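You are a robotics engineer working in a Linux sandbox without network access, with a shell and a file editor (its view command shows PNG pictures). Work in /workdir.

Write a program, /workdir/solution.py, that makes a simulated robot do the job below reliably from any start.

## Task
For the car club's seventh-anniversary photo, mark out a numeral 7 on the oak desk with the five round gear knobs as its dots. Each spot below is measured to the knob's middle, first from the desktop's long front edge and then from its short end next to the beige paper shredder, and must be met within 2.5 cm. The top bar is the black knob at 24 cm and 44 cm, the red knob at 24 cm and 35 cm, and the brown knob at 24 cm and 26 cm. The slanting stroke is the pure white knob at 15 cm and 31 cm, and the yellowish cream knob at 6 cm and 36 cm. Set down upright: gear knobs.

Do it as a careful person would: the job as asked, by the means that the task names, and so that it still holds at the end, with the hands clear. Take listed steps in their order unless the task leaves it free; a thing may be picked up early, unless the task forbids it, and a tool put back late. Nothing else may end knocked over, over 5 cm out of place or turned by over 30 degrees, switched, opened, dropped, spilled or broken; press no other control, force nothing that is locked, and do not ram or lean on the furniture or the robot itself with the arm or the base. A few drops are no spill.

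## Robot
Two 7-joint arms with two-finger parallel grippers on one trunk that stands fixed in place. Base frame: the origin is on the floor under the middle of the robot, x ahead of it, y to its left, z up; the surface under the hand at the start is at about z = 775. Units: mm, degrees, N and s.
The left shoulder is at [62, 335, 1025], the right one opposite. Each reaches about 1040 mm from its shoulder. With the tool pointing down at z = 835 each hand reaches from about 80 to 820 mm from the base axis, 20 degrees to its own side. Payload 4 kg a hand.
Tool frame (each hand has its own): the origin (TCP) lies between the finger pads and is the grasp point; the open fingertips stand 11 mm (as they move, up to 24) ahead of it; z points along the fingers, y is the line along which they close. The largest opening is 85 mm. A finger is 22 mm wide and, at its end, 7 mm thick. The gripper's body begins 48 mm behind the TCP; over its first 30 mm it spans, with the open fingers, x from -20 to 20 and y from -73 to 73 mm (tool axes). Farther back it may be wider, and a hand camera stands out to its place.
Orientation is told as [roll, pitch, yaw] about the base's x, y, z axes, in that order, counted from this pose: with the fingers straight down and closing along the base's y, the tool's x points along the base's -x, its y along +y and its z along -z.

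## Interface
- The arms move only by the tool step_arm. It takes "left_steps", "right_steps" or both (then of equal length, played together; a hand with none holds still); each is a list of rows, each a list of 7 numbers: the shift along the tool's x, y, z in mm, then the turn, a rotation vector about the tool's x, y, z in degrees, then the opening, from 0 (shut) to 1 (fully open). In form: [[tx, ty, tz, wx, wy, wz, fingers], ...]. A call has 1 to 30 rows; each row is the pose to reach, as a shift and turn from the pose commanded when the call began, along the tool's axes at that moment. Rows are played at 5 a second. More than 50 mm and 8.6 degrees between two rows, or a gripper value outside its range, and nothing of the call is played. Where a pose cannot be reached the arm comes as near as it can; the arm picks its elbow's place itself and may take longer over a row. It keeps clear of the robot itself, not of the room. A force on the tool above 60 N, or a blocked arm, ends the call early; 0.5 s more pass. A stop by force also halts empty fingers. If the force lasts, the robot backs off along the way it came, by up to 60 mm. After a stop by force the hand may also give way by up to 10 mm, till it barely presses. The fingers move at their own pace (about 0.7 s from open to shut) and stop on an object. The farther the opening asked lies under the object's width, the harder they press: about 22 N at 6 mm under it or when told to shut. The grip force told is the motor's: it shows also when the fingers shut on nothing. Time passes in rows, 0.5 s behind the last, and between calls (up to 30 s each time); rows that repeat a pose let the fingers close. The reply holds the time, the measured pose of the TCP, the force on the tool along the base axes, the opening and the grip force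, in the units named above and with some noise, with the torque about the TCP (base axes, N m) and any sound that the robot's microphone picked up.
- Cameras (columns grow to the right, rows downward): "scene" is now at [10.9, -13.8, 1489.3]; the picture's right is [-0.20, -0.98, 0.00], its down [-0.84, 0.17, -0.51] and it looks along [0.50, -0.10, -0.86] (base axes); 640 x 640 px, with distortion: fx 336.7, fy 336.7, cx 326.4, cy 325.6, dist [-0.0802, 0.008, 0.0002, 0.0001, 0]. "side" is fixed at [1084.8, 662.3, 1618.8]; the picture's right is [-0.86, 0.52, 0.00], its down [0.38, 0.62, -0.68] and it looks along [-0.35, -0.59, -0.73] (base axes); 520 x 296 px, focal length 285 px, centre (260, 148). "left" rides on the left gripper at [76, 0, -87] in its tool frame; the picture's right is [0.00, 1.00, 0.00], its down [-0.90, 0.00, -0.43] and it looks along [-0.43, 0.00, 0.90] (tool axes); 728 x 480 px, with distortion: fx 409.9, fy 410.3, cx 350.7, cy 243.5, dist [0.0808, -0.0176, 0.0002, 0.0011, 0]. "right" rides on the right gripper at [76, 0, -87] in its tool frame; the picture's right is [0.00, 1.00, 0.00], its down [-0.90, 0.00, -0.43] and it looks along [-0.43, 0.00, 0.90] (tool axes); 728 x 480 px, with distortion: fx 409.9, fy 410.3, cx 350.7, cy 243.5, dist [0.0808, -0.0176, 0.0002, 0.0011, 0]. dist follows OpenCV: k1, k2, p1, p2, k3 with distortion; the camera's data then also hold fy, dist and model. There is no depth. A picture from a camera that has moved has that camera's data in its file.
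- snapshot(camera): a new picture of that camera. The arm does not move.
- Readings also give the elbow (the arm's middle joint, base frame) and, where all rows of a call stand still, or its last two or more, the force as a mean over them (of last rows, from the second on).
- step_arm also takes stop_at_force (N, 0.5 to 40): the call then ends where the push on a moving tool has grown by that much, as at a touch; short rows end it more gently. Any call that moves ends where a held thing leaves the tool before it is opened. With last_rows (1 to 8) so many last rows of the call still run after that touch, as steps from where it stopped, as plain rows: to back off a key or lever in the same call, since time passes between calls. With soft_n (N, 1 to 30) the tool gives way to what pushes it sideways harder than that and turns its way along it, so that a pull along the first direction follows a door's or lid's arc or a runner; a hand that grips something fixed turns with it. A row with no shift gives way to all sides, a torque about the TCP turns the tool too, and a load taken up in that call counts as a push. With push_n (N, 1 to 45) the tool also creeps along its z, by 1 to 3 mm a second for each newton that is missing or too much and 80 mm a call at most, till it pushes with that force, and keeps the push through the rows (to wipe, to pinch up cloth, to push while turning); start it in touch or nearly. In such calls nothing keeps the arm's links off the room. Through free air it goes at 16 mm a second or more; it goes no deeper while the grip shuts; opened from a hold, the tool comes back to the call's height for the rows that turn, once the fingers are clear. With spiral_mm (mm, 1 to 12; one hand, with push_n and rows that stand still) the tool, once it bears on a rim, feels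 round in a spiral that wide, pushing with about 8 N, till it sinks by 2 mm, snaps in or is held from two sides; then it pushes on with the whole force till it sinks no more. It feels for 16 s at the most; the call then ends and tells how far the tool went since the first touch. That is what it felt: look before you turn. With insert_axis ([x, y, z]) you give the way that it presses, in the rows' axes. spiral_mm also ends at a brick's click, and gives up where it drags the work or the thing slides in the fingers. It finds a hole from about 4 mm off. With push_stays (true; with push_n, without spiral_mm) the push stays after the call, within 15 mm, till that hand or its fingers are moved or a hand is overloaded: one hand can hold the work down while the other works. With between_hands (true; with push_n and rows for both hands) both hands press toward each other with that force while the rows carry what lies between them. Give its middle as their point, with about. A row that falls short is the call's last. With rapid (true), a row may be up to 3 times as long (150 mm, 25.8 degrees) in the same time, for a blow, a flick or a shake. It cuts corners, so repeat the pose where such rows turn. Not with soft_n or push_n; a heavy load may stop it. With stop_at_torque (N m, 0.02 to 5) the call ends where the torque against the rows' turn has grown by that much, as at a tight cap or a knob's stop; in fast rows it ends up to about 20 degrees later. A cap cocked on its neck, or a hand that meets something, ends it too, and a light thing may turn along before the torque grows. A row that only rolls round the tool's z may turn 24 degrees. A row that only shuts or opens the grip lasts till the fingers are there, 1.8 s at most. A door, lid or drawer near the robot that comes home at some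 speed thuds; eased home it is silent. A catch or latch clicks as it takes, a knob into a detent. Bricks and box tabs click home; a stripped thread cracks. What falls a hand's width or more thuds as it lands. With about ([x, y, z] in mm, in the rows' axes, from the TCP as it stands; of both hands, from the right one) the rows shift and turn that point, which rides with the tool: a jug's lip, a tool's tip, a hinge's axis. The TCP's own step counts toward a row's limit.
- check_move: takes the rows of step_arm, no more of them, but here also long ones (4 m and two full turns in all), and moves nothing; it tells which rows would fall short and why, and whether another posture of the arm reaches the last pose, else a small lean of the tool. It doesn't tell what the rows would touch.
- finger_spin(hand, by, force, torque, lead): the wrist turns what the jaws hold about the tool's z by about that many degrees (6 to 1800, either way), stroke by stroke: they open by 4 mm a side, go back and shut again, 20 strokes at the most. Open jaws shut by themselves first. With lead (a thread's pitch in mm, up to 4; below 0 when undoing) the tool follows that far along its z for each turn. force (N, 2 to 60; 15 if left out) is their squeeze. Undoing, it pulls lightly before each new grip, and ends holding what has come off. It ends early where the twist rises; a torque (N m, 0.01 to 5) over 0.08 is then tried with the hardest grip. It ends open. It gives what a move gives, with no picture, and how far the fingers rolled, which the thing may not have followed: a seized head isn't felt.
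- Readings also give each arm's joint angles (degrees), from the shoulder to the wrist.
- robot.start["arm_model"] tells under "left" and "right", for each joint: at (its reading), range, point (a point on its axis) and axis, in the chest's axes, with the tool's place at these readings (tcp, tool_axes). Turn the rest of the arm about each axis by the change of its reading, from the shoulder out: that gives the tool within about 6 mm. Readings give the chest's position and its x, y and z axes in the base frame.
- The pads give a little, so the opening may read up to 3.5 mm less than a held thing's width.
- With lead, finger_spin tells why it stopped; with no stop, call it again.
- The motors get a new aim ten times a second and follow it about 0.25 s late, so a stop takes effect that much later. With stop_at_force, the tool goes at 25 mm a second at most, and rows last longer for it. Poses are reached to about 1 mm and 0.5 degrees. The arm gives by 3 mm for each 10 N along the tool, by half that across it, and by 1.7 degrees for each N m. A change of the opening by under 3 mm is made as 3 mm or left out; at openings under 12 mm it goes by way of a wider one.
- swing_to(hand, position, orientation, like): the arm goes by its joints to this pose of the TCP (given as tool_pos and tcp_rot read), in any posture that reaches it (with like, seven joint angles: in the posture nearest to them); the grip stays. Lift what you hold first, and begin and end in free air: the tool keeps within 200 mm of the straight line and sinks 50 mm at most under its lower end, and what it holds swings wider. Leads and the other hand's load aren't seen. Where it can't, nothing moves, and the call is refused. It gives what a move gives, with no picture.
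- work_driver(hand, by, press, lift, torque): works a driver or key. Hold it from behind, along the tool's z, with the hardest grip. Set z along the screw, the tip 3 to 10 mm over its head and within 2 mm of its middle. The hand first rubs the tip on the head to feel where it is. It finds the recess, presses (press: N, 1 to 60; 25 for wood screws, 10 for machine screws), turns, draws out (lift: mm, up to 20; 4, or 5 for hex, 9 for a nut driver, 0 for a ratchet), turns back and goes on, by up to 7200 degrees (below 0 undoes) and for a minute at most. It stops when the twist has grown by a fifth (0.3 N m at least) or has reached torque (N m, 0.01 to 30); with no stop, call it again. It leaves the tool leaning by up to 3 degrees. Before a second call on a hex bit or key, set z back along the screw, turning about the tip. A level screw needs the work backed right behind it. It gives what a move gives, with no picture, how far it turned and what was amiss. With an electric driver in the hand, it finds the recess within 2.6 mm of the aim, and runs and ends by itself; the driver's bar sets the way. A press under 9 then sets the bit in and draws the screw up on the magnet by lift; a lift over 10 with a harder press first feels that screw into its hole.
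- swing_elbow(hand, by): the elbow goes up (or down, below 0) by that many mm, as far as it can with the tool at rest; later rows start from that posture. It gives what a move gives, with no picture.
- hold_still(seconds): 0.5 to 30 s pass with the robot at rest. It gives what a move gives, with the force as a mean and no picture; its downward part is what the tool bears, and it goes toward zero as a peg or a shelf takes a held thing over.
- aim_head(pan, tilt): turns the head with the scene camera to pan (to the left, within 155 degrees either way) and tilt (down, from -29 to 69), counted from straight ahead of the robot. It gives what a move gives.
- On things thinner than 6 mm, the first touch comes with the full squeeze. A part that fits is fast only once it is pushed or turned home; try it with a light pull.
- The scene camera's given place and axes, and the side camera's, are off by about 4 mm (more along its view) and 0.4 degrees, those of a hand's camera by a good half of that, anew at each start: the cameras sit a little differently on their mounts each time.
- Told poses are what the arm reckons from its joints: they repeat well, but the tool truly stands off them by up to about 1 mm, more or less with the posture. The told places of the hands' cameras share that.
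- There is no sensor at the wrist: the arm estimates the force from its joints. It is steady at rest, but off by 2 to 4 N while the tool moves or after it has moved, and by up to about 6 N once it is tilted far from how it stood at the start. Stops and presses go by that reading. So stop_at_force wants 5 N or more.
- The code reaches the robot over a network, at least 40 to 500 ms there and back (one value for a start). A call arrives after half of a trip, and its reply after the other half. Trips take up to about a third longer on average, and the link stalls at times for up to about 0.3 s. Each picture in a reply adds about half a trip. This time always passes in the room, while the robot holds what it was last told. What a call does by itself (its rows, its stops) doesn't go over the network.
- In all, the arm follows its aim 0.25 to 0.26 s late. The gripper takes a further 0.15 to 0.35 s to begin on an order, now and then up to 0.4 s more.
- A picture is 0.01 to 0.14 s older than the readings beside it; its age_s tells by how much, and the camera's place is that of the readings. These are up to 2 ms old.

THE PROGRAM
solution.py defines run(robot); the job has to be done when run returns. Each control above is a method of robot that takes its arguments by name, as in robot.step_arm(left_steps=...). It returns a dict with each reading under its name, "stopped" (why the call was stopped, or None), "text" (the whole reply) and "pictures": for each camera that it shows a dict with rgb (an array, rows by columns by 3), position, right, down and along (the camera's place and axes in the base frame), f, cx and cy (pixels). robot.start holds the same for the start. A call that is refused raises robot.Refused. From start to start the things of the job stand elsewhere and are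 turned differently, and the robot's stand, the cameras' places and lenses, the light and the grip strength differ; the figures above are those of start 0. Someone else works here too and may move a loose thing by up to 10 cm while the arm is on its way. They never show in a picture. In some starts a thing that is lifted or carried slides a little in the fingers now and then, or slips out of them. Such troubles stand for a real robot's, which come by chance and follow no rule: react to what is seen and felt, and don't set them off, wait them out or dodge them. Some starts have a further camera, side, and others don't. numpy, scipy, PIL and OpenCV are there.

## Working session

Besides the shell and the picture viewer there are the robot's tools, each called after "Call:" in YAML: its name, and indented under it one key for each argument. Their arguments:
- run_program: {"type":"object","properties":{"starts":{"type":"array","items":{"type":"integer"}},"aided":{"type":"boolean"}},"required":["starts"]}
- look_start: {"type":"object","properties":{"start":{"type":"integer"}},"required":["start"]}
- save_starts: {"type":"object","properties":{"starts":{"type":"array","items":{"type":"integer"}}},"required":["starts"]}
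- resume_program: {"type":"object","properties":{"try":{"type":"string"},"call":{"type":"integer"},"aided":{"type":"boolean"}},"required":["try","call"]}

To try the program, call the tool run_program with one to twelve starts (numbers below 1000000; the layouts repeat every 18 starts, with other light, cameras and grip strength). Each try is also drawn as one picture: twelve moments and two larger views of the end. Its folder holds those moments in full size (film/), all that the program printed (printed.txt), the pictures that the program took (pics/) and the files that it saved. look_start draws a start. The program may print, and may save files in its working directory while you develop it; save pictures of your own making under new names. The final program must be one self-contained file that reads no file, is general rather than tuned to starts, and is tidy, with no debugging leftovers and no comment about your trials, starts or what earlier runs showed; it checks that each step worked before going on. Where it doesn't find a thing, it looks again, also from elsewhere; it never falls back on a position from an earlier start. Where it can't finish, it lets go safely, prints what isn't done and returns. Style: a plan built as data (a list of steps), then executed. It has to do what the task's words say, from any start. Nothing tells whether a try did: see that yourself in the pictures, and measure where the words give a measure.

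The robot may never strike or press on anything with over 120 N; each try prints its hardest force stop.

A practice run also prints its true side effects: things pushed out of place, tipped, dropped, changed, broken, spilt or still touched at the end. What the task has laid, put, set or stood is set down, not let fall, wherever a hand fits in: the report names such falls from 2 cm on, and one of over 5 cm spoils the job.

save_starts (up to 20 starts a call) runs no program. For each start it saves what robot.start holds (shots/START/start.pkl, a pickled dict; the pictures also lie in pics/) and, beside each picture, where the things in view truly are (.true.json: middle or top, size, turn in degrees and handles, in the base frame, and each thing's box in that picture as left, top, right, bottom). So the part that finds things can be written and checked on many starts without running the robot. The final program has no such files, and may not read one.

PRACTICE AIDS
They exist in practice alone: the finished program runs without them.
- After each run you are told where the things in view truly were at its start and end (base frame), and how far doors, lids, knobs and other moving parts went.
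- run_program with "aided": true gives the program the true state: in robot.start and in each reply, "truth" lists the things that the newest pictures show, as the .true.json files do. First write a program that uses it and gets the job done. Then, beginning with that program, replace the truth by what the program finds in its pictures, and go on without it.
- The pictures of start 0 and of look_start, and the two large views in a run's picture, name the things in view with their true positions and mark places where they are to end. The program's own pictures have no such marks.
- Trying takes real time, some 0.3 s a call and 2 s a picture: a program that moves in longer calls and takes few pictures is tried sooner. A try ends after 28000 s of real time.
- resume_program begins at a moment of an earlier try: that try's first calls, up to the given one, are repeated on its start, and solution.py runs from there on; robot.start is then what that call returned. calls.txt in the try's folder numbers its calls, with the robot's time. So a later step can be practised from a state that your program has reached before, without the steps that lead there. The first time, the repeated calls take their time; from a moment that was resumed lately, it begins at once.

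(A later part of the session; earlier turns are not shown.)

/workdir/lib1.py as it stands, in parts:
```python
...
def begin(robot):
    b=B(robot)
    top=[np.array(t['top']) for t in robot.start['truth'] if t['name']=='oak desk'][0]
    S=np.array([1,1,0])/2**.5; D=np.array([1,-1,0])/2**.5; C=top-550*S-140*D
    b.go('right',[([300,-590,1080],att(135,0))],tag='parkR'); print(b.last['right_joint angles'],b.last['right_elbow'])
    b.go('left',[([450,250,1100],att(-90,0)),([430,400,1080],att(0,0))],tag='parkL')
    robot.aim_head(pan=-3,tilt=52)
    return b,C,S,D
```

Call:
run_program:
  starts: [1,2,3,4,5,6,12,15]
  aided: true

```text
start 1: the program crashed; ended at 11 s after 4 calls; force stops 0; side effects: none; picture: runs/003_start1/film.png
truly, at the start (base frame, mm): gear knob middle [783.0, 118.0, 799.0], turned 118.0 degrees; oak desk top [735.0, 113.0, 775.0], turned -135.0 degrees; gear knob middle [705.0, 178.0, 799.0], turned -159.0 degrees; gear knob middle [874.0, 246.0, 799.0], turned 17.0 degrees; gear knob middle [791.0, 275.0, 799.0], turned -71.0 degrees; gear knob middle [417.0, -148.0, 799.0], turned -45.0 degrees; label printer print key middle [660.0, -334.0, 877.0], slid to -0.0 (shut 0.0, open 3.0); CD case middle [704.0, -404.0, 1207.0], turned -135.0 degrees; CD case middle [697.0, -412.0, 1207.0], turned -135.0 degrees; CD case middle [689.0, -420.0, 1207.0], turned -135.0 degrees; CD case middle [713.0, -397.0, 1207.0], turned -135.0 degrees; CD case middle [674.0, -435.0, 1207.0], turned -135.0 degrees; CD case middle [722.0, -390.0, 1207.0], turned -135.0 degrees; CD case middle [684.0, -430.0, 1207.0], turned -135.0 degrees; CD case middle [667.0, -444.0, 1207.0], turned -135.0 degrees; CD case middle [650.0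, -458.0, 1207.0], turned -135.0 degrees
truly, at the end (base frame, mm): gear knob middle [783.0, 118.0, 799.0], turned 118.0 degrees; oak desk top [735.0, 113.0, 775.0], turned -135.0 degrees; gear knob middle [705.0, 178.0, 799.0], turned -159.0 degrees; gear knob middle [874.0, 246.0, 799.0], turned 17.0 degrees; gear knob middle [791.0, 275.0, 799.0], turned -71.0 degrees; gear knob middle [417.0, -148.0, 799.0], turned -45.0 degrees; CD case middle [650.0, -458.0, 1207.0], turned -135.0 degrees; CD case middle [660.0, -453.0, 1207.0], turned -135.0 degrees; CD case middle [667.0, -444.0, 1207.0], turned -135.0 degrees; CD case middle [674.0, -435.0, 1207.0], turned -135.0 degrees; CD case middle [684.0, -430.0, 1207.0], turned -135.0 degrees; CD case middle [689.0, -420.0, 1207.0], turned -135.0 degrees
truly, parts that move: label printer print key slides from 0 (shut) to 3 (open) mm: -0 at the start, -0 to -0 on the way, -0 at the end
  parkR t 3.5 err [-0.5  0.2 -0.5] z 1079.5 F [-0.7, 0.8, 2.6] w 85.2 0.1 None []
[-96.0, 12.3, -58.9, 92.7, 10.5, 80.8, 171.1] [43.0, -412.8, 1436.9]
  parkL t 9.1 err [-0.3  0.  -0.3] z 1079.7 F [-0.2, 1.6, -0.6] w 85.2 0.1 None []
Traceback (most recent call last):
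  File "solution.py", line 45, in run
    K=b.snap('scene','survey'); print(short(K))
  File "solution.py", line 13, in snap
    pickle.dump(dict(pic=p,truth=r.get('truth'),pose=pose(r,'left'),w=r['left_gripper_width']),open(f'{s.n:02d}_{cam}_{tag}.pkl','wb')); s.n+=1
                                                     ~~~~^^^^^^^^^^
  File "solution.py", line 4, in pose
    def pose(r,h): return np.array(r[h+'_tool_pos'],float), Rot.from_euler('xyz',r[h+'_tcp_rot'],degrees=True).as_matrix()@R0
                                   ~^^^^^^^^^^^^^^^
KeyError: 'left_tool_pos'

start 2: the program crashed; ended at 11 s after 4 calls; force stops 0; side effects: none; picture: runs/003_start2/film.png
truly, at the start (base frame, mm): gear knob middle [728.0, 92.0, 799.0], turned -45.0 degrees; oak desk top [665.0, 113.0, 775.0], turned -135.0 degrees; gear knob middle [676.0, 178.0, 799.0], turned 150.0 degrees; gear knob middle [768.0, 162.0, 799.0], turned 97.0 degrees; gear knob middle [717.0, 236.0, 799.0], turned 107.0 degrees; gear knob middle [376.0, -167.0, 799.0], turned 36.0 degrees; label printer print key middle [589.0, -334.0, 877.0], slid to -0.0 (shut 0.0, open 3.0); CD case middle [633.0, -404.0, 1207.0], turned -135.0 degrees; CD case middle [642.0, -397.0, 1207.0], turned -135.0 degrees; CD case middle [665.0, -374.0, 1207.0], turned -135.0 degrees; CD case middle [626.0, -412.0, 1207.0], turned -135.0 degrees; CD case middle [651.0, -390.0, 1207.0], turned -135.0 degrees; CD case middle [681.0, -358.0, 1207.0], turned -135.0 degrees; CD case middle [618.0, -420.0, 1207.0], turned -135.0 degrees; CD case middle [688.0, -350.0, 1207.0], turned -135.0 degrees; CD case middle [675.0, -367.0, 1207.0], turned -135.0 degrees
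truly, at the end (base frame, mm): gear knob middle [728.0, 92.0, 799.0], turned -45.0 degrees; oak desk top [665.0, 113.0, 775.0], turned -135.0 degrees; gear knob middle [676.0, 178.0, 799.0], turned 150.0 degrees; gear knob middle [768.0, 162.0, 799.0], turned 97.0 degrees; gear knob middle [717.0, 236.0, 799.0], turned 107.0 degrees; gear knob middle [376.0, -167.0, 799.0], turned 36.0 degrees; CD case middle [579.0, -458.0, 1207.0], turned -135.0 degrees; CD case middle [590.0, -453.0, 1207.0], turned -135.0 degrees; CD case middle [596.0, -444.0, 1207.0], turned -135.0 degrees; CD case middle [603.0, -435.0, 1207.0], turned -135.0 degrees; CD case middle [613.0, -430.0, 1207.0], turned -135.0 degrees; CD case middle [618.0, -420.0, 1207.0], turned -135.0 degrees; CD case middle [626.0, -412.0, 1207.0], turned -135.0 degrees; CD case middle [633.0, -404.0, 1207.0], turned -135.0 degrees; CD case middle [642.0, -397.0, 1207.0], turned -135.0 degrees; CD case middle [651.0, -390.0, 1207.0], turned -135.0 degrees
truly, parts that move: label printer print key slides from 0 (shut) to 3 (open) mm: -0 at the start, -0 to -0 on the way, -0 at the end
  parkR t 4.6 err [0.8 0.  0.8] z 1080.8 F [1.0, -0.7, -2.2] w 85.3 0.1 None []
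[-84.9, 9.5, -44.2, 92.5, 6.7, 80.7, 175.0] [59.0, -395.8, 1441.0]
  parkL t 10.0 err [0.8 0.3 0.4] z 1080.4 F [0.8, 0.1, 1.6] w 85.3 0.1 None []
Traceback (most recent call last):
  File "solution.py", line 45, in run
    K=b.snap('scene','survey'); print(short(K))
  File "solution.py", line 13, in snap
    pickle.dump(dict(pic=p,truth=r.get('truth'),pose=pose(r,'left'),w=r['left_gripper_width']),open(f'{s.n:02d}_{cam}_{tag}.pkl','wb')); s.n+=1
                                                     ~~~~^^^^^^^^^^
  File "solution.py", line 4, in pose
    def pose(r,h): return np.array(r[h+'_tool_pos'],float), Rot.from_euler('xyz',r[h+'_tcp_rot'],degrees=True).as_matrix()@R0
                                   ~^^^^^^^^^^^^^^^
KeyError: 'left_tool_pos'

start 3: the program crashed; ended at 11 s after 4 calls; force stops 0; side effects: none; picture: runs/003_start3/film.png
truly, at the start (base frame, mm): gear knob middle [755.0, 72.0, 799.0], turned 174.0 degrees; oak desk top [665.0, 43.0, 775.0], turned -135.0 degrees; gear knob middle [666.0, 135.0, 799.0], turned 115.0 degrees; gear knob middle [804.0, 131.0, 799.0], turned -175.0 degrees; gear knob middle [707.0, 184.0, 799.0], turned -45.0 degrees; gear knob middle [331.0, -237.0, 799.0], turned -173.0 degrees; label printer print key middle [589.0, -405.0, 877.0], slid to -0.0 (shut 0.0, open 3.0); CD case middle [681.0, -428.0, 1207.0], turned -135.0 degrees; CD case middle [688.0, -420.0, 1207.0], turned -135.0 degrees; CD case middle [665.0, -444.0, 1207.0], turned -135.0 degrees; CD case middle [703.0, -404.0, 1207.0], turned -135.0 degrees; CD case middle [696.0, -413.0, 1207.0], turned -135.0 degrees; CD case middle [675.0, -438.0, 1207.0], turned -135.0 degrees; CD case middle [711.0, -397.0, 1207.0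], turned -135.0 degrees; CD case middle [651.0, -461.0, 1207.0], turned -135.0 degrees; CD case middle [642.0, -468.0, 1207.0], turned -135.0 degrees
truly, at the end (base frame, mm): gear knob middle [755.0, 72.0, 799.0], turned 174.0 degrees; oak desk top [665.0, 43.0, 775.0], turned -135.0 degrees; gear knob middle [666.0, 135.0, 799.0], turned 115.0 degrees; gear knob middle [804.0, 131.0, 799.0], turned -175.0 degrees; gear knob middle [707.0, 184.0, 799.0], turned -45.0 degrees; gear knob middle [331.0, -237.0, 799.0], turned -173.0 degrees; CD case middle [579.0, -529.0, 1207.0], turned -135.0 degrees; CD case middle [590.0, -524.0, 1207.0], turned -135.0 degrees; CD case middle [596.0, -515.0, 1207.0], turned -135.0 degrees; CD case middle [603.0, -506.0, 1207.0], turned -135.0 degrees; CD case middle [614.0, -501.0, 1207.0], turned -135.0 degrees; CD case middle [618.0, -491.0, 1207.0], turned -135.0 degrees; CD case middle [626.0, -483.0, 1207.0], turned -135.0 degrees; CD case middle [633.0, -474.0, 1207.0], turned -135.0 degrees; CD case middle [642.0, -468.0, 1207.0], turned -135.0 degrees; CD case middle [651.0, -461.0, 1207.0], turned -135.0 degrees
truly, parts that move: label printer print key slides from 0 (shut) to 3 (open) mm: -0 at the start, -0 to -0 on the way, -0 at the end
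  parkR t 3.1 err [-0.5 -0.7  0.4] z 1080.4 F [0.5, 0.7, -2.3] w 85.2 0.1 None []
[-97.0, 13.3, -61.1, 92.2, 11.5, 81.6, 169.9] [40.0, -420.0, 1435.0]
  parkL t 8.6 err [-0.1  0.  -0.2] z 1079.8 F [1.9, -0.9, -0.8] w 85.2 0.1 None []
Traceback (most recent call last):
  File "solution.py", line 45, in run
    K=b.snap('scene','survey'); print(short(K))
  File "solution.py", line 13, in snap
    pickle.dump(dict(pic=p,truth=r.get('truth'),pose=pose(r,'left'),w=r['left_gripper_width']),open(f'{s.n:02d}_{cam}_{tag}.pkl','wb')); s.n+=1
                                                     ~~~~^^^^^^^^^^
  File "solution.py", line 4, in pose
    def pose(r,h): return np.array(r[h+'_tool_pos'],float), Rot.from_euler('xyz',r[h+'_tcp_rot'],degrees=True).as_matrix()@R0
                                   ~^^^^^^^^^^^^^^^
KeyError: 'left_tool_pos'

start 4: the program crashed; ended at 12 s after 4 calls; force stops 0; side effects: none; picture: runs/003_start4/film.png
truly, at the start (base frame, mm): gear knob middle [795.0, 53.0, 799.0], turned 149.0 degrees; oak desk top [735.0, 43.0, 775.0], turned -135.0 degrees; gear knob middle [696.0, 113.0, 799.0], turned -99.0 degrees; gear knob middle [843.0, 108.0, 799.0], turned -74.0 degrees; gear knob middle [775.0, 205.0, 799.0], turned -154.0 degrees; gear knob middle [372.0, -237.0, 799.0], turned 75.0 degrees; label printer print key middle [660.0, -405.0, 877.0], slid to -0.0 (shut 0.0, open 3.0); label printer lid middle [768.0, -442.0, 893.0], turned to -0.0 degrees (shut 0.0, open 80.0); label printer middle [737.0, -412.0, 825.0], turned -135.0 degrees; CD case middle [751.0, -428.0, 1207.0], turned -135.0 degrees; CD case middle [759.0, -420.0, 1207.0], turned -135.0 degrees; CD case middle [736.0, -444.0, 1207.0],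 turned -135.0 degrees; CD case middle [774.0, -404.0, 1207.0], turned -135.0 degrees; CD case middle [767.0, -413.0, 1207.0], turned -135.0 degrees; CD case middle [746.0, -438.0, 1207.0], turned -135.0 degrees; CD case middle [713.0, -467.0, 1207.0], turned -135.0 degrees
truly, at the end (base frame, mm): gear knob middle [795.0, 53.0, 799.0], turned 149.0 degrees; oak desk top [735.0, 43.0, 775.0], turned -135.0 degrees; gear knob middle [696.0, 113.0, 799.0], turned -99.0 degrees; gear knob middle [843.0, 108.0, 799.0], turned -74.0 degrees; gear knob middle [775.0, 205.0, 799.0], turned -154.0 degrees; gear knob middle [372.0, -237.0, 799.0], turned 75.0 degrees; CD case middle [650.0, -529.0, 1207.0], turned -135.0 degrees; CD case middle [660.0, -524.0, 1207.0], turned -135.0 degrees; CD case middle [667.0, -515.0, 1207.0], turned -135.0 degrees; CD case middle [674.0, -506.0, 1207.0], turned -135.0 degrees; CD case middle [684.0, -501.0, 1207.0], turned -135.0 degrees; CD case middle [689.0, -491.0, 1207.0], turned -135.0 degrees; CD case middle [697.0, -483.0, 1207.0], turned -135.0 degrees; CD case middle [704.0, -474.0, 1207.0], turned -135.0 degrees; CD case middle [713.0, -467.0, 1207.0], turned -135.0 degrees
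truly, parts that move: label printer print key slides from 0 (shut) to 3 (open) mm: -0 at the start, -0 to -0 on the way, -0 at the end; label printer lid turns from 0 (shut) to 80 (open) degrees: -0 at the start, -0 to -0 on the way, -0 at the end
  parkR t 4.1 err [ 0.4  0.3 -0.1] z 1079.9 F [1.1, 0.5, 1.7] w 85.2 0.0 None []
[-93.3, 11.5, -55.4, 92.6, 9.4, 80.7, 172.2] [46.9, -407.8, 1438.0]
  parkL t 9.7 err [ 0.1 -0.3  0.7] z 1080.7 F [-0.9, 0.5, 0.8] w 85.2 0.1 None []
Traceback (most recent call last):
  File "solution.py", line 45, in run
    K=b.snap('scene','survey'); print(short(K))
  File "solution.py", line 13, in snap
    pickle.dump(dict(pic=p,truth=r.get('truth'),pose=pose(r,'left'),w=r['left_gripper_width']),open(f'{s.n:02d}_{cam}_{tag}.pkl','wb')); s.n+=1
                                                     ~~~~^^^^^^^^^^
  File "solution.py", line 4, in pose
    def pose(r,h): return np.array(r[h+'_tool_pos'],float), Rot.from_euler('xyz',r[h+'_tcp_rot'],degrees=True).as_matrix()@R0
                                   ~^^^^^^^^^^^^^^^
KeyError: 'left_tool_pos'

start 5: the program crashed; ended at 10 s after 4 calls; force stops 0; side effects: none; picture: runs/003_start5/film.png
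truly, at the start (base frame, mm): gear knob middle [704.0, 38.0, 799.0], turned 166.0 degrees; oak desk top [665.0, 43.0, 775.0], turned -135.0 degrees; gear knob middle [615.0, 82.0, 799.0], turned -76.0 degrees; gear knob middle [791.0, 105.0, 799.0], turned -96.0 degrees; gear knob middle [707.0, 184.0, 799.0], turned -45.0 degrees; gear knob middle [347.0, -236.0, 799.0], turned 118.0 degrees; label printer print key middle [589.0, -405.0, 877.0], slid to -0.0 (shut 0.0, open 3.0); CD case middle [665.0, -444.0, 1207.0], turned -135.0 degrees; CD case middle [681.0, -428.0, 1207.0], turned -135.0 degrees; CD case middle [688.0, -420.0, 1207.0], turned -135.0 degrees; CD case middle [642.0, -468.0, 1207.0], turned -135.0 degrees; CD case middle [651.0, -461.0, 1207.0], turned -135.0 degrees; CD case middle [633.0, -474.0, 1207.0], turned -135.0 degrees; CD case middle [675.0, -438.0, 1207.0], turned -135.0 degrees; CD case middle [660.0, -455.0, 1207.0], turned -135.0 degrees; CD case middle [626.0, -483.0, 1207.0], turned -135.0 degrees
truly, at the end (base frame, mm): gear knob middle [704.0, 38.0, 799.0], turned 166.0 degrees; oak desk top [665.0, 43.0, 775.0], turned -135.0 degrees; gear knob middle [615.0, 82.0, 799.0], turned -76.0 degrees; gear knob middle [791.0, 105.0, 799.0], turned -96.0 degrees; gear knob middle [707.0, 184.0, 799.0], turned -45.0 degrees; gear knob middle [347.0, -236.0, 799.0], turned 118.0 degrees; CD case middle [579.0, -529.0, 1207.0], turned -135.0 degrees; CD case middle [590.0, -524.0, 1207.0], turned -135.0 degrees; CD case middle [596.0, -515.0, 1207.0], turned -135.0 degrees; CD case middle [603.0, -506.0, 1207.0], turned -135.0 degrees; CD case middle [614.0, -501.0, 1207.0], turned -135.0 degrees; CD case middle [618.0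, -491.0, 1207.0], turned -135.0 degrees; CD case middle [626.0, -483.0, 1207.0], turned -135.0 degrees; CD case middle [633.0, -474.0, 1207.0], turned -135.0 degrees; CD case middle [642.0, -468.0, 1207.0], turned -135.0 degrees; CD case middle [651.0, -461.0, 1207.0], turned -135.0 degrees
truly, parts that move: label printer print key slides from 0 (shut) to 3 (open) mm: -0 at the start, -0 to -0 on the way, -0 at the end
  parkR t 3.6 err [-0.3  0.1 -0.2] z 1079.8 F [-0.2, 1.1, -0.4] w 85.3 0.1 None []
[-103.5, 18.2, -74.2, 92.3, 17.6, 83.0, 163.0] [21.0, -449.9, 1426.0]
  parkL t 9.0 err [-0.3  0.1 -0.6] z 1079.4 F [-0.8, -1.3, -0.3] w 85.3 0.0 None []
Traceback (most recent call last):
  File "solution.py", line 45, in run
    K=b.snap('scene','survey'); print(short(K))
  File "solution.py", line 13, in snap
    pickle.dump(dict(pic=p,truth=r.get('truth'),pose=pose(r,'left'),w=r['left_gripper_width']),open(f'{s.n:02d}_{cam}_{tag}.pkl','wb')); s.n+=1
                                                     ~~~~^^^^^^^^^^
  File "solution.py", line 4, in pose
    def pose(r,h): return np.array(r[h+'_tool_pos'],float), Rot.from_euler('xyz',r[h+'_tcp_rot'],degrees=True).as_matrix()@R0
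                                   ~^^^^^^^^^^^^^^^
KeyError: 'left_tool_pos'

start 6: the program crashed; ended at 10 s after 4 calls; force stops 0; side effects: none; picture: runs/003_start6/film.png
truly, at the start (base frame, mm): gear knob middle [718.0, 15.0, 799.0], turned -33.0 degrees; oak desk top [700.0, 7.0, 775.0], turned -135.0 degrees; gear knob middle [637.0, 66.0, 799.0], turned 143.0 degrees; gear knob middle [834.0, 108.0, 799.0], turned 115.0 degrees; gear knob middle [739.0, 157.0, 799.0], turned 77.0 degrees; gear knob middle [355.0, -245.0, 799.0], turned 9.0 degrees; label printer print key middle [625.0, -440.0, 877.0], slid to -0.0 (shut 0.0, open 3.0); CD case middle [716.0, -464.0, 1207.0], turned -135.0 degrees; CD case middle [723.0, -456.0, 1207.0], turned -135.0 degrees; CD case middle [701.0, -480.0, 1207.0], turned -135.0 degrees; CD case middle [739.0, -440.0, 1207.0], turned -135.0 degrees; CD case middle [732.0, -448.0, 1207.0], turned -135.0 degrees; CD case middle [710.0, -474.0, 1207.0], turned -135.0 degrees; CD case middle [747.0, -432.0, 1207.0], turned -135.0 degrees; CD case middle [677.0, -503.0, 1207.0], turned -135.0 degrees; CD case middle [686.0, -496.0, 1207.0], turned -135.0 degrees
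truly, at the end (base frame, mm): gear knob middle [718.0, 15.0, 799.0], turned -33.0 degrees; oak desk top [700.0, 7.0, 775.0], turned -135.0 degrees; gear knob middle [637.0, 66.0, 799.0], turned 143.0 degrees; gear knob middle [834.0, 108.0, 799.0], turned 115.0 degrees; gear knob middle [739.0, 157.0, 799.0], turned 77.0 degrees; gear knob middle [355.0, -245.0, 799.0], turned 9.0 degrees; CD case middle [614.0, -564.0, 1207.0], turned -135.0 degrees; CD case middle [625.0, -559.0, 1207.0], turned -135.0 degrees; CD case middle [632.0, -550.0, 1207.0], turned -135.0 degrees; CD case middle [638.0, -541.0, 1207.0], turned -135.0 degrees; CD case middle [649.0, -537.0, 1207.0], turned -135.0 degrees; CD case middle [654.0, -526.0, 1207.0], turned -135.0 degrees; CD case middle [661.0, -518.0, 1207.0], turned -135.0 degrees; CD case middle [669.0, -510.0, 1207.0], turned -135.0 degrees; CD case middle [677.0, -503.0, 1207.0], turned -135.0 degrees; label printer print key middle [625.0, -440.0, 877.0], slid to -0.0 (shut 0.0, open 3.0)
truly, parts that move: label printer print key slides from 0 (shut) to 3 (open) mm: -0 at the start, -0 to -0 on the way, -0 at the end
  parkR t 3.1 err [-0.2 -0.5 -0.1] z 1079.9 F [-0.2, -0.1, -0.3] w 85.2 0.1 None []
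[-99.2, 14.7, -65.0, 92.2, 13.2, 81.9, 168.1] [35.0, -428.0, 1433.0]
  parkL t 8.7 err [0.2 0.8 0.2] z 1080.2 F [0.0, 2.2, -1.1] w 85.2 0.0 None []
Traceback (most recent call last):
  File "solution.py", line 45, in run
    K=b.snap('scene','survey'); print(short(K))
  File "solution.py", line 13, in snap
    pickle.dump(dict(pic=p,truth=r.get('truth'),pose=pose(r,'left'),w=r['left_gripper_width']),open(f'{s.n:02d}_{cam}_{tag}.pkl','wb')); s.n+=1
                                                     ~~~~^^^^^^^^^^
  File "solution.py", line 4, in pose
    def pose(r,h): return np.array(r[h+'_tool_pos'],float), Rot.from_euler('xyz',r[h+'_tcp_rot'],degrees=True).as_matrix()@R0
                                   ~^^^^^^^^^^^^^^^
KeyError: 'left_tool_pos'

start 12: the program crashed; ended at 12 s after 4 calls; force stops 0; side effects: none; picture: runs/003_start12/film.png
truly, at the start (base frame, mm): gear knob middle [793.0, 72.0, 799.0], turned 87.0 degrees; oak desk top [771.0, 78.0, 775.0], turned -135.0 degrees; gear knob middle [758.0, 154.0, 799.0], turned 176.0 degrees; gear knob middle [882.0, 123.0, 799.0], turned 169.0 degrees; gear knob middle [813.0, 220.0, 799.0], turned -45.0 degrees; gear knob middle [426.0, -225.0, 799.0], turned 113.0 degrees; CD case middle [709.0, -471.0, 1207.0], turned -135.0 degrees; CD case middle [724.0, -455.0, 1207.0], turned -135.0 degrees; CD case middle [732.0, -447.0, 1207.0], turned -135.0 degrees; CD case middle [739.0, -439.0, 1207.0], turned -135.0 degrees; CD case middle [685.0, -494.0, 1207.0], turned -135.0 degrees; CD case middle [702.0, -480.0, 1207.0], turned -135.0 degrees; CD case middle [748.0, -432.0, 1207.0], turned -135.0 degrees; CD case middle [720.0, -466.0, 1207.0], turned -135.0 degrees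; CD case middle [696.0, -489.0, 1207.0], turned -135.0 degrees; CD case middle [757.0, -425.0, 1207.0], turned -135.0 degrees
truly, at the end (base frame, mm): gear knob middle [793.0, 72.0, 799.0], turned 87.0 degrees; oak desk top [771.0, 78.0, 775.0], turned -135.0 degrees; gear knob middle [758.0, 154.0, 799.0], turned 176.0 degrees; gear knob middle [882.0, 123.0, 799.0], turned 169.0 degrees; gear knob middle [813.0, 220.0, 799.0], turned -45.0 degrees; gear knob middle [426.0, -225.0, 799.0], turned 113.0 degrees; CD case middle [685.0, -494.0, 1207.0], turned -135.0 degrees; CD case middle [696.0, -489.0, 1207.0], turned -135.0 degrees; CD case middle [702.0, -480.0, 1207.0], turned -135.0 degrees; CD case middle [709.0, -471.0, 1207.0], turned -135.0 degrees
  parkR t 4.4 err [0.8 1.  0.6] z 1080.6 F [-0.7, -1.4, 0.3] w 85.2 0.0 None []
[-85.0, 9.5, -44.4, 92.6, 6.7, 80.7, 174.8] [58.9, -394.9, 1440.9]
  parkL t 9.9 err [-0.4  0.2 -0.4] z 1079.6 F [1.4, -0.6, 0.0] w 85.2 0.1 None []
Traceback (most recent call last):
  File "solution.py", line 45, in run
    K=b.snap('scene','survey'); print(short(K))
  File "solution.py", line 13, in snap
    pickle.dump(dict(pic=p,truth=r.get('truth'),pose=pose(r,'left'),w=r['left_gripper_width']),open(f'{s.n:02d}_{cam}_{tag}.pkl','wb')); s.n+=1
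                                                     ~~~~^^^^^^^^^^
  File "solution.py", line 4, in pose
    def pose(r,h): return np.array(r[h+'_tool_pos'],float), Rot.from_euler('xyz',r[h+'_tcp_rot'],degrees=True).as_matrix()@R0
                                   ~^^^^^^^^^^^^^^^
KeyError: 'left_tool_pos'

start 15: the program crashed; ended at 10 s after 4 calls; force stops 0; side effects: none; picture: runs/003_start15/film.png
truly, at the start (base frame, mm): gear knob middle [728.0, 22.0, 799.0], turned -45.0 degrees; oak desk top [665.0, 43.0, 775.0], turned -135.0 degrees; gear knob middle [629.0, 92.0, 799.0], turned -45.0 degrees; gear knob middle [790.0, 107.0, 799.0], turned 96.0 degrees; gear knob middle [687.0, 183.0, 799.0], turned 152.0 degrees; gear knob middle [297.0, -277.0, 799.0], turned 95.0 degrees; label printer print key middle [589.0, -405.0, 877.0], slid to -0.0 (shut 0.0, open 3.0); CD case middle [633.0, -474.0, 1207.0], turned -135.0 degrees; CD case middle [642.0, -468.0, 1207.0], turned -135.0 degrees; CD case middle [626.0, -483.0, 1207.0], turned -135.0 degrees; CD case middle [651.0, -461.0, 1207.0], turned -135.0 degrees; CD case middle [618.0, -491.0, 1207.0], turned -135.0 degrees; CD case middle [660.0, -455.0, 1207.0], turned -135.0 degrees; label printer lid middle [697.0, -442.0, 893.0], turned to -0.0 degrees (shut 0.0, open 80.0); CD case middle [603.0, -506.0, 1207.0], turned -135.0 degrees; CD case middle [614.0, -501.0, 1207.0], turned -135.0 degrees
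truly, at the end (base frame, mm): gear knob middle [728.0, 22.0, 799.0], turned -45.0 degrees; oak desk top [665.0, 43.0, 775.0], turned -135.0 degrees; gear knob middle [629.0, 92.0, 799.0], turned -45.0 degrees; gear knob middle [790.0, 107.0, 799.0], turned 96.0 degrees; gear knob middle [687.0, 183.0, 799.0], turned 152.0 degrees; gear knob middle [297.0, -277.0, 799.0], turned 95.0 degrees; CD case middle [579.0, -529.0, 1207.0], turned -135.0 degrees; CD case middle [590.0, -524.0, 1207.0], turned -135.0 degrees; CD case middle [596.0, -515.0, 1207.0], turned -135.0 degrees; CD case middle [603.0, -506.0, 1207.0], turned -135.0 degrees; CD case middle [614.0, -501.0, 1207.0], turned -135.0 degrees; CD case middle [618.0, -491.0, 1207.0], turned -135.0 degrees; CD case middle [626.0, -483.0, 1207.0], turned -135.0 degrees; CD case middle [633.0, -474.0, 1207.0], turned -135.0 degrees; CD case middle [642.0, -468.0, 1207.0], turned -135.0 degrees; CD case middle [651.0, -461.0, 1207.0], turned -135.0 degrees
truly, parts that move: label printer print key slides from 0 (shut) to 3 (open) mm: -0 at the start, -0 to -0 on the way, -0 at the end; label printer lid turns from 0 (shut) to 80 (open) degrees: -0 at the start, -0 to -0 on the way, -0 at the end
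  parkR t 3.0 err [-0.7  0.2  0.1] z 1080.1 F [2.2, -0.5, -0.8] w 85.2 0.1 None []
[-104.7, 36.1, -98.6, 92.4, 35.5, 93.0, 141.4] [-14.1, -561.0, 1369.1]
  parkL t 8.5 err [ 0.4  0.1 -0.1] z 1079.9 F [-0.4, -0.5, 0.3] w 85.2 0.0 None []
Traceback (most recent call last):
  File "solution.py", line 45, in run
    K=b.snap('scene','survey'); print(short(K))
  File "solution.py", line 13, in snap
    pickle.dump(dict(pic=p,truth=r.get('truth'),pose=pose(r,'left'),w=r['left_gripper_width']),open(f'{s.n:02d}_{cam}_{tag}.pkl','wb')); s.n+=1
                                                     ~~~~^^^^^^^^^^
  File "solution.py", line 4, in pose
    def pose(r,h): return np.array(r[h+'_tool_pos'],float), Rot.from_euler('xyz',r[h+'_tcp_rot'],degrees=True).as_matrix()@R0
                                   ~^^^^^^^^^^^^^^^
KeyError: 'left_tool_pos'
```

```bash
cd /workdir; for f in lib1.py exp2.py; do sed -i "s/pose=pose(r,'left'),w=r\['left_gripper_width'\]/pose=pose(s.last,'left'),w=s.last['left_gripper_width']/; s/att(135,0)/att(110,0)/" $f; sed -i "3i _p=print\ndef print(*a):\n    with open('log.txt','a') as f: _p(*a,file=f)" $f; done; cp exp2.py solution.py; head -8 solution.py
```

```text
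import numpy as np, cv2, time, pickle
from scipy.spatial.transform import Rotation as Rot
_p=print
def print(*a):
    with open('log.txt','a') as f: _p(*a,file=f)
R0=np.diag([-1.,1,-1]); Z=np.array([0,0,1.]); SH=np.array([62,335,1025.])
def pose(r,h): return np.array(r[h+'_tool_pos'],float), Rot.from_euler('xyz',r[h+'_tcp_rot'],degrees=True).as_matrix()@R0
def att(az,lean): return Rot.from_euler('ZY',[az,180-lean],degrees=True).as_matrix()@np.diag([-1.,-1,1])
```

Call:
run_program:
  starts: [1,3,4,5,12,15]
  aided: true

```text
start 1: the program ran to its end; ended at 144 s after 75 calls; force stops 0; side effects: none; picture: runs/004_start1/film.png
truly, at the start (base frame, mm): gear knob middle [783.0, 118.0, 799.0], turned 118.0 degrees; oak desk top [735.0, 113.0, 775.0], turned -135.0 degrees; gear knob middle [705.0, 178.0, 799.0], turned -159.0 degrees; gear knob middle [874.0, 246.0, 799.0], turned 17.0 degrees; gear knob middle [791.0, 275.0, 799.0], turned -71.0 degrees; gear knob middle [417.0, -148.0, 799.0], turned -45.0 degrees; label printer print key middle [660.0, -334.0, 877.0], slid to -0.0 (shut 0.0, open 3.0); CD case middle [704.0, -404.0, 1207.0], turned -135.0 degrees; CD case middle [697.0, -412.0, 1207.0], turned -135.0 degrees; CD case middle [689.0, -420.0, 1207.0], turned -135.0 degrees; CD case middle [713.0, -397.0, 1207.0], turned -135.0 degrees; CD case middle [674.0, -435.0, 1207.0], turned -135.0 degrees; CD case middle [722.0, -390.0, 1207.0], turned -135.0 degrees; CD case middle [684.0, -430.0, 1207.0], turned -135.0 degrees; CD case middle [667.0, -444.0, 1207.0], turned -135.0 degrees; CD case middle [650.0, -458.0, 1207.0], turned -135.0 degrees
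truly, at the end (base frame, mm): gear knob middle [728.0, -36.0, 799.0], turned 106.0 degrees; oak desk top [735.0, 113.0, 775.0], turned -135.0 degrees; gear knob middle [665.0, -100.0, 799.0], turned 180.0 degrees; gear knob middle [600.0, -162.0, 799.0], turned -20.0 degrees; gear knob middle [573.0, -64.0, 799.0], turned -104.0 degrees; gear knob middle [545.0, 34.0, 799.0], turned -23.0 degrees; CD case middle [650.0, -458.0, 1207.0], turned -135.0 degrees; CD case middle [660.0, -453.0, 1207.0], turned -135.0 degrees; CD case middle [667.0, -444.0, 1207.0], turned -135.0 degrees; CD case middle [674.0, -435.0, 1207.0], turned -135.0 degrees; CD case middle [684.0, -430.0, 1207.0], turned -135.0 degrees; CD case middle [689.0, -420.0, 1207.0], turned -135.0 degrees
truly, parts that move: label printer print key slides from 0 (shut) to 3 (open) mm: -0 at the start, -0 to -0 on the way, -0 at the end; top desk drawer slides from 0 (shut) to 450 (open) mm: 0 at the start, 0 to 0 on the way, 0 at the end; label printer lid turns from 0 (shut) to 80 (open) degrees: -0 at the start, -0 to -0 on the way, -0 at the end; laptop lid turns from 0 (shut) to 100 (open) degrees: -0 at the start, -0 to -0 on the way, -0 at the end; keyboard pad3 key slides from 0 (shut) to 3 (open) mm: -0 at the start, -0 to -0 on the way, -0 at the end; keyboard pad2 key slides from 0 (shut) to 3 (open) mm: -0 at the start, -0 to -0 on the way, -0 at the end; keyboard pad1 key slides from 0 (shut) to 3 (open) mm: -0 at the start, -0 to -0 on the way, -0 at the end; keyboard pad0 key slides from 0 (shut) to 3 (open) mm: -0 at the start, -0 to -0 on the way, -0 at the end

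start 3: the program ran to its end; ended at 140 s after 75 calls; force stops 0; side effects: none; picture: runs/004_start3/film.png
truly, at the start (base frame, mm): gear knob middle [755.0, 72.0, 799.0], turned 174.0 degrees; oak desk top [665.0, 43.0, 775.0], turned -135.0 degrees; gear knob middle [666.0, 135.0, 799.0], turned 115.0 degrees; gear knob middle [804.0, 131.0, 799.0], turned -175.0 degrees; gear knob middle [707.0, 184.0, 799.0], turned -45.0 degrees; gear knob middle [331.0, -237.0, 799.0], turned -173.0 degrees; label printer print key middle [589.0, -405.0, 877.0], slid to -0.0 (shut 0.0, open 3.0); CD case middle [681.0, -428.0, 1207.0], turned -135.0 degrees; CD case middle [688.0, -420.0, 1207.0], turned -135.0 degrees; CD case middle [665.0, -444.0, 1207.0], turned -135.0 degrees; CD case middle [703.0, -404.0, 1207.0], turned -135.0 degrees; CD case middle [696.0, -413.0, 1207.0], turned -135.0 degrees; CD case middle [675.0, -438.0, 1207.0], turned -135.0 degrees; CD case middle [711.0, -397.0, 1207.0], turned -135.0 degrees; CD case middle [651.0, -461.0, 1207.0], turned -135.0 degrees; CD case middle [642.0, -468.0, 1207.0], turned -135.0 degrees
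truly, at the end (base frame, mm): gear knob middle [630.0, 7.0, 799.0], turned 128.0 degrees; oak desk top [665.0, 43.0, 775.0], turned -135.0 degrees; gear knob middle [595.0, -170.0, 799.0], turned 90.0 degrees; gear knob middle [531.0, -233.0, 799.0], turned 151.0 degrees; gear knob middle [502.0, -134.0, 799.0], turned -78.0 degrees; gear knob middle [475.0, -36.0, 799.0], turned -150.0 degrees; CD case middle [579.0, -529.0, 1207.0], turned -135.0 degrees; CD case middle [590.0, -524.0, 1207.0], turned -135.0 degrees; CD case middle [596.0, -515.0, 1207.0], turned -135.0 degrees; CD case middle [603.0, -506.0, 1207.0], turned -135.0 degrees; CD case middle [614.0, -501.0, 1207.0], turned -135.0 degrees; CD case middle [618.0, -491.0, 1207.0], turned -135.0 degrees; CD case middle [626.0, -483.0, 1207.0], turned -135.0 degrees; CD case middle [633.0, -474.0, 1207.0], turned -135.0 degrees; CD case middle [642.0, -468.0, 1207.0], turned -135.0 degrees; CD case middle [651.0, -461.0, 1207.0], turned -135.0 degrees
truly, parts that move: label printer print key slides from 0 (shut) to 3 (open) mm: -0 at the start, -0 to -0 on the way, -0 at the end; laptop lid turns from 0 (shut) to 100 (open) degrees: -0 at the start, -0 to -0 on the way, -0 at the end; keyboard pad6 key slides from 0 (shut) to 3 (open) mm: -0 at the start, -0 to -0 on the way, -0 at the end; keyboard pad3 key slides from 0 (shut) to 3 (open) mm: -0 at the start, -0 to -0 on the way, -0 at the end; keyboard pad5 key slides from 0 (shut) to 3 (open) mm: -0 at the start, -0 to -0 on the way, -0 at the end; keyboard pad2 key slides from 0 (shut) to 3 (open) mm: -0 at the start, -0 to -0 on the way, -0 at the end; keyboard pad1 key slides from 0 (shut) to 3 (open) mm: -0 at the start, -0 to -0 on the way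, -0 at the end; top desk drawer slides from 0 (shut) to 450 (open) mm: 0 at the start, 0 to 0 on the way, 0 at the end

start 4: the program ran to its end; ended at 138 s after 75 calls; force stops 0; side effects: none; picture: runs/004_start4/film.png
truly, at the start (base frame, mm): gear knob middle [795.0, 53.0, 799.0], turned 149.0 degrees; oak desk top [735.0, 43.0, 775.0], turned -135.0 degrees; gear knob middle [696.0, 113.0, 799.0], turned -99.0 degrees; gear knob middle [843.0, 108.0, 799.0], turned -74.0 degrees; gear knob middle [775.0, 205.0, 799.0], turned -154.0 degrees; gear knob middle [372.0, -237.0, 799.0], turned 75.0 degrees; label printer print key middle [660.0, -405.0, 877.0], slid to -0.0 (shut 0.0, open 3.0); label printer lid middle [768.0, -442.0, 893.0], turned to -0.0 degrees (shut 0.0, open 80.0); label printer middle [737.0, -412.0, 825.0], turned -135.0 degrees; CD case middle [751.0, -428.0, 1207.0], turned -135.0 degrees; CD case middle [759.0, -420.0, 1207.0], turned -135.0 degrees; CD case middle [736.0, -444.0, 1207.0], turned -135.0 degrees; CD case middle [774.0, -404.0, 1207.0], turned -135.0 degrees; CD case middle [767.0, -413.0, 1207.0], turned -135.0 degrees; CD case middle [746.0, -438.0, 1207.0], turned -135.0 degrees; CD case middle [713.0, -467.0, 1207.0], turned -135.0 degrees
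truly, at the end (base frame, mm): gear knob middle [727.0, -106.0, 799.0], turned 137.0 degrees; oak desk top [735.0, 43.0, 775.0], turned -135.0 degrees; gear knob middle [665.0, -170.0, 799.0], turned -120.0 degrees; gear knob middle [602.0, -234.0, 799.0], turned -104.0 degrees; gear knob middle [572.0, -134.0, 799.0], turned 174.0 degrees; gear knob middle [544.0, -36.0, 799.0], turned 98.0 degrees; CD case middle [650.0, -529.0, 1207.0], turned -135.0 degrees; CD case middle [660.0, -524.0, 1207.0], turned -135.0 degrees; CD case middle [667.0, -515.0, 1207.0], turned -135.0 degrees; CD case middle [674.0, -506.0, 1207.0], turned -135.0 degrees; CD case middle [684.0, -501.0, 1207.0], turned -135.0 degrees; CD case middle [689.0, -491.0, 1207.0], turned -135.0 degrees; CD case middle [697.0, -483.0, 1207.0], turned -135.0 degrees; CD case middle [704.0, -474.0, 1207.0], turned -135.0 degrees; CD case middle [713.0, -467.0, 1207.0], turned -135.0 degrees
truly, parts that move: label printer print key slides from 0 (shut) to 3 (open) mm: -0 at the start, -0 to -0 on the way, -0 at the end; label printer lid turns from 0 (shut) to 80 (open) degrees: -0 at the start, -0 to -0 on the way, -0 at the end; top desk drawer slides from 0 (shut) to 450 (open) mm: 0 at the start, 0 to 0 on the way, 0 at the end; laptop lid turns from 0 (shut) to 100 (open) degrees: -0 at the start, -0 to -0 on the way, -0 at the end; keyboard pad6 key slides from 0 (shut) to 3 (open) mm: -0 at the start, -0 to -0 on the way, -0 at the end; keyboard pad3 key slides from 0 (shut) to 3 (open) mm: -0 at the start, -0 to -0 on the way, -0 at the end; keyboard pad5 key slides from 0 (shut) to 3 (open) mm: -0 at the start, -0 to -0 on the way, -0 at the end; keyboard pad2 key slides from 0 (shut) to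 3 (open) mm: -0 at the start, -0 to -0 on the way, -0 at the end

start 5: the program ran to its end; ended at 115 s after 73 calls; force stops 0; side effects: gear knob tipped; picture: runs/004_start5/film.png
truly, at the start (base frame, mm): gear knob middle [704.0, 38.0, 799.0], turned 166.0 degrees; oak desk top [665.0, 43.0, 775.0], turned -135.0 degrees; gear knob middle [615.0, 82.0, 799.0], turned -76.0 degrees; gear knob middle [791.0, 105.0, 799.0], turned -96.0 degrees; gear knob middle [707.0, 184.0, 799.0], turned -45.0 degrees; gear knob middle [347.0, -236.0, 799.0], turned 118.0 degrees; label printer print key middle [589.0, -405.0, 877.0], slid to -0.0 (shut 0.0, open 3.0); CD case middle [665.0, -444.0, 1207.0], turned -135.0 degrees; CD case middle [681.0, -428.0, 1207.0], turned -135.0 degrees; CD case middle [688.0, -420.0, 1207.0], turned -135.0 degrees; CD case middle [642.0, -468.0, 1207.0], turned -135.0 degrees; CD case middle [651.0, -461.0, 1207.0], turned -135.0 degrees; CD case middle [633.0, -474.0, 1207.0], turned -135.0 degrees; CD case middle [675.0, -438.0, 1207.0], turned -135.0 degrees; CD case middle [660.0, -455.0, 1207.0], turned -135.0 degrees; CD case middle [626.0, -483.0, 1207.0], turned -135.0 degrees
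truly, at the end (base frame, mm): gear knob middle [658.0, -106.0, 799.0], turned 155.0 degrees; oak desk top [665.0, 43.0, 775.0], turned -135.0 degrees; gear knob middle [668.0, 56.0, 799.0], turned -85.0 degrees; gear knob middle [557.0, -45.0, 797.0], turned -168.0 degrees; gear knob middle [501.0, -135.0, 799.0], turned -77.0 degrees; gear knob middle [474.0, -34.0, 799.0], turned 145.0 degrees; CD case middle [579.0, -529.0, 1207.0], turned -135.0 degrees; CD case middle [590.0, -524.0, 1207.0], turned -135.0 degrees; CD case middle [596.0, -515.0, 1207.0], turned -135.0 degrees; CD case middle [603.0, -506.0, 1207.0], turned -135.0 degrees; CD case middle [614.0, -501.0, 1207.0], turned -135.0 degrees; CD case middle [618.0, -491.0, 1207.0], turned -135.0 degrees; CD case middle [626.0, -483.0, 1207.0], turned -135.0 degrees; CD case middle [633.0, -474.0, 1207.0], turned -135.0 degrees; CD case middle [642.0, -468.0, 1207.0], turned -135.0 degrees; CD case middle [651.0, -461.0, 1207.0], turned -135.0 degrees
truly, parts that move: label printer print key slides from 0 (shut) to 3 (open) mm: -0 at the start, -0 to -0 on the way, -0 at the end; laptop lid turns from 0 (shut) to 100 (open) degrees: -0 at the start, -0 to -0 on the way, -0 at the end; keyboard pad3 key slides from 0 (shut) to 3 (open) mm: -0 at the start, -0 to -0 on the way, -0 at the end; keyboard pad2 key slides from 0 (shut) to 3 (open) mm: -0 at the start, -0 to -0 on the way, -0 at the end; top desk drawer slides from 0 (shut) to 450 (open) mm: 0 at the start, 0 to 0 on the way, 0 at the end; label printer lid turns from 0 (shut) to 80 (open) degrees: -0 at the start, -0 to -0 on the way, -0 at the end; keyboard pad1 key slides from 0 (shut) to 3 (open) mm: -0 at the start, -0 to -0 on the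 way, -0 at the end; keyboard pad0 key slides from 0 (shut) to 3 (open) mm: -0 at the start, -0 to -0 on the way, -0 at the end

start 12: the program ran to its end; ended at 122 s after 73 calls; force stops 0; side effects: gear knob tipped; picture: runs/004_start12/film.png
truly, at the start (base frame, mm): gear knob middle [793.0, 72.0, 799.0], turned 87.0 degrees; oak desk top [771.0, 78.0, 775.0], turned -135.0 degrees; gear knob middle [758.0, 154.0, 799.0], turned 176.0 degrees; gear knob middle [882.0, 123.0, 799.0], turned 169.0 degrees; gear knob middle [813.0, 220.0, 799.0], turned -45.0 degrees; gear knob middle [426.0, -225.0, 799.0], turned 113.0 degrees; CD case middle [709.0, -471.0, 1207.0], turned -135.0 degrees; CD case middle [724.0, -455.0, 1207.0], turned -135.0 degrees; CD case middle [732.0, -447.0, 1207.0], turned -135.0 degrees; CD case middle [739.0, -439.0, 1207.0], turned -135.0 degrees; CD case middle [685.0, -494.0, 1207.0], turned -135.0 degrees; CD case middle [702.0, -480.0, 1207.0], turned -135.0 degrees; CD case middle [748.0, -432.0, 1207.0], turned -135.0 degrees; CD case middle [720.0, -466.0, 1207.0], turned -135.0 degrees; CD case middle [696.0, -489.0, 1207.0], turned -135.0 degrees; CD case middle [757.0, -425.0, 1207.0], turned -135.0 degrees
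truly, at the end (base frame, mm): gear knob middle [765.0, -71.0, 799.0], turned 77.0 degrees; oak desk top [771.0, 78.0, 775.0], turned -135.0 degrees; gear knob middle [700.0, -130.0, 799.0], turned 154.0 degrees; gear knob middle [789.0, 100.0, 797.0], turned -17.0 degrees; gear knob middle [610.0, -99.0, 799.0], turned -75.0 degrees; gear knob middle [580.0, 0.0, 799.0], turned 136.0 degrees; CD case middle [685.0, -494.0, 1207.0], turned -135.0 degrees; CD case middle [696.0, -489.0, 1207.0], turned -135.0 degrees; CD case middle [702.0, -480.0, 1207.0], turned -135.0 degrees; CD case middle [709.0, -471.0, 1207.0], turned -135.0 degrees
truly, parts that move: label printer print key slides from 0 (shut) to 3 (open) mm: -0 at the start, -0 to -0 on the way, -0 at the end; top desk drawer slides from 0 (shut) to 450 (open) mm: 0 at the start, 0 to 0 on the way, 0 at the end; label printer lid turns from 0 (shut) to 80 (open) degrees: -0 at the start, -0 to -0 on the way, -0 at the end; laptop lid turns from 0 (shut) to 100 (open) degrees: -0 at the start, -0 to -0 on the way, -0 at the end; keyboard pad6 key slides from 0 (shut) to 3 (open) mm: -0 at the start, -0 to -0 on the way, -0 at the end; keyboard pad3 key slides from 0 (shut) to 3 (open) mm: -0 at the start, -0 to -0 on the way, -0 at the end; keyboard pad5 key slides from 0 (shut) to 3 (open) mm: -0 at the start, -0 to -0 on the way, -0 at the end; keyboard pad2 key slides from 0 (shut) to 3 (open) mm: -0 at the start, -0 to -0 on the way, -0 at the end

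start 15: the program ran to its end; ended at 129 s after 77 calls; force stops 0; side effects: none; picture: runs/004_start15/film.png
truly, at the start (base frame, mm): gear knob middle [728.0, 22.0, 799.0], turned -45.0 degrees; oak desk top [665.0, 43.0, 775.0], turned -135.0 degrees; gear knob middle [629.0, 92.0, 799.0], turned -45.0 degrees; gear knob middle [790.0, 107.0, 799.0], turned 96.0 degrees; gear knob middle [687.0, 183.0, 799.0], turned 152.0 degrees; gear knob middle [297.0, -277.0, 799.0], turned 95.0 degrees; label printer print key middle [589.0, -405.0, 877.0], slid to -0.0 (shut 0.0, open 3.0); CD case middle [633.0, -474.0, 1207.0], turned -135.0 degrees; CD case middle [642.0, -468.0, 1207.0], turned -135.0 degrees; CD case middle [626.0, -483.0, 1207.0], turned -135.0 degrees; CD case middle [651.0, -461.0, 1207.0], turned -135.0 degrees; CD case middle [618.0, -491.0, 1207.0], turned -135.0 degrees; CD case middle [660.0, -455.0, 1207.0], turned -135.0 degrees; label printer lid middle [697.0, -442.0, 893.0], turned to -0.0 degrees (shut 0.0, open 80.0); CD case middle [603.0, -506.0, 1207.0], turned -135.0 degrees; CD case middle [614.0, -501.0, 1207.0], turned -135.0 degrees
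truly, at the end (base frame, mm): gear knob middle [658.0, -107.0, 799.0], turned -57.0 degrees; oak desk top [665.0, 43.0, 775.0], turned -135.0 degrees; gear knob middle [594.0, -169.0, 799.0], turned -65.0 degrees; gear knob middle [531.0, -234.0, 799.0], turned 62.0 degrees; gear knob middle [503.0, -135.0, 799.0], turned 125.0 degrees; gear knob middle [473.0, -35.0, 799.0], turned 122.0 degrees; CD case middle [579.0, -529.0, 1207.0], turned -135.0 degrees; CD case middle [590.0, -524.0, 1207.0], turned -135.0 degrees; CD case middle [596.0, -515.0, 1207.0], turned -135.0 degrees; CD case middle [603.0, -506.0, 1207.0], turned -135.0 degrees; CD case middle [614.0, -501.0, 1207.0], turned -135.0 degrees; CD case middle [618.0, -491.0, 1207.0], turned -135.0 degrees; CD case middle [626.0, -483.0, 1207.0], turned -135.0 degrees; CD case middle [633.0, -474.0, 1207.0], turned -135.0 degrees; CD case middle [642.0, -468.0, 1207.0], turned -135.0 degrees; CD case middle [651.0, -461.0, 1207.0], turned -135.0 degrees
truly, parts that move: label printer print key slides from 0 (shut) to 3 (open) mm: -0 at the start, -0 to -0 on the way, -0 at the end; label printer lid turns from 0 (shut) to 80 (open) degrees: -0 at the start, -0 to -0 on the way, -0 at the end; laptop lid turns from 0 (shut) to 100 (open) degrees: -0 at the start, -0 to -0 on the way, -0 at the end; keyboard pad1 key slides from 0 (shut) to 3 (open) mm: -0 at the start, -0 to -0 on the way, -0 at the end; top desk drawer slides from 0 (shut) to 450 (open) mm: 0 at the start, 0 to 0 on the way, 0 at the end; keyboard pad0 key slides from 0 (shut) to 3 (open) mm: -0 at the start, -0 to -0 on the way, -0 at the end; computer power key slides from 0 (shut) to 3 (open) mm: -0 at the start, -0 to -0 on the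 way, -0 at the end; keyboard tray slides from 0 (shut) to 200 (open) mm: 170 at the start, 170 to 170 on the way, 170 at the end
```

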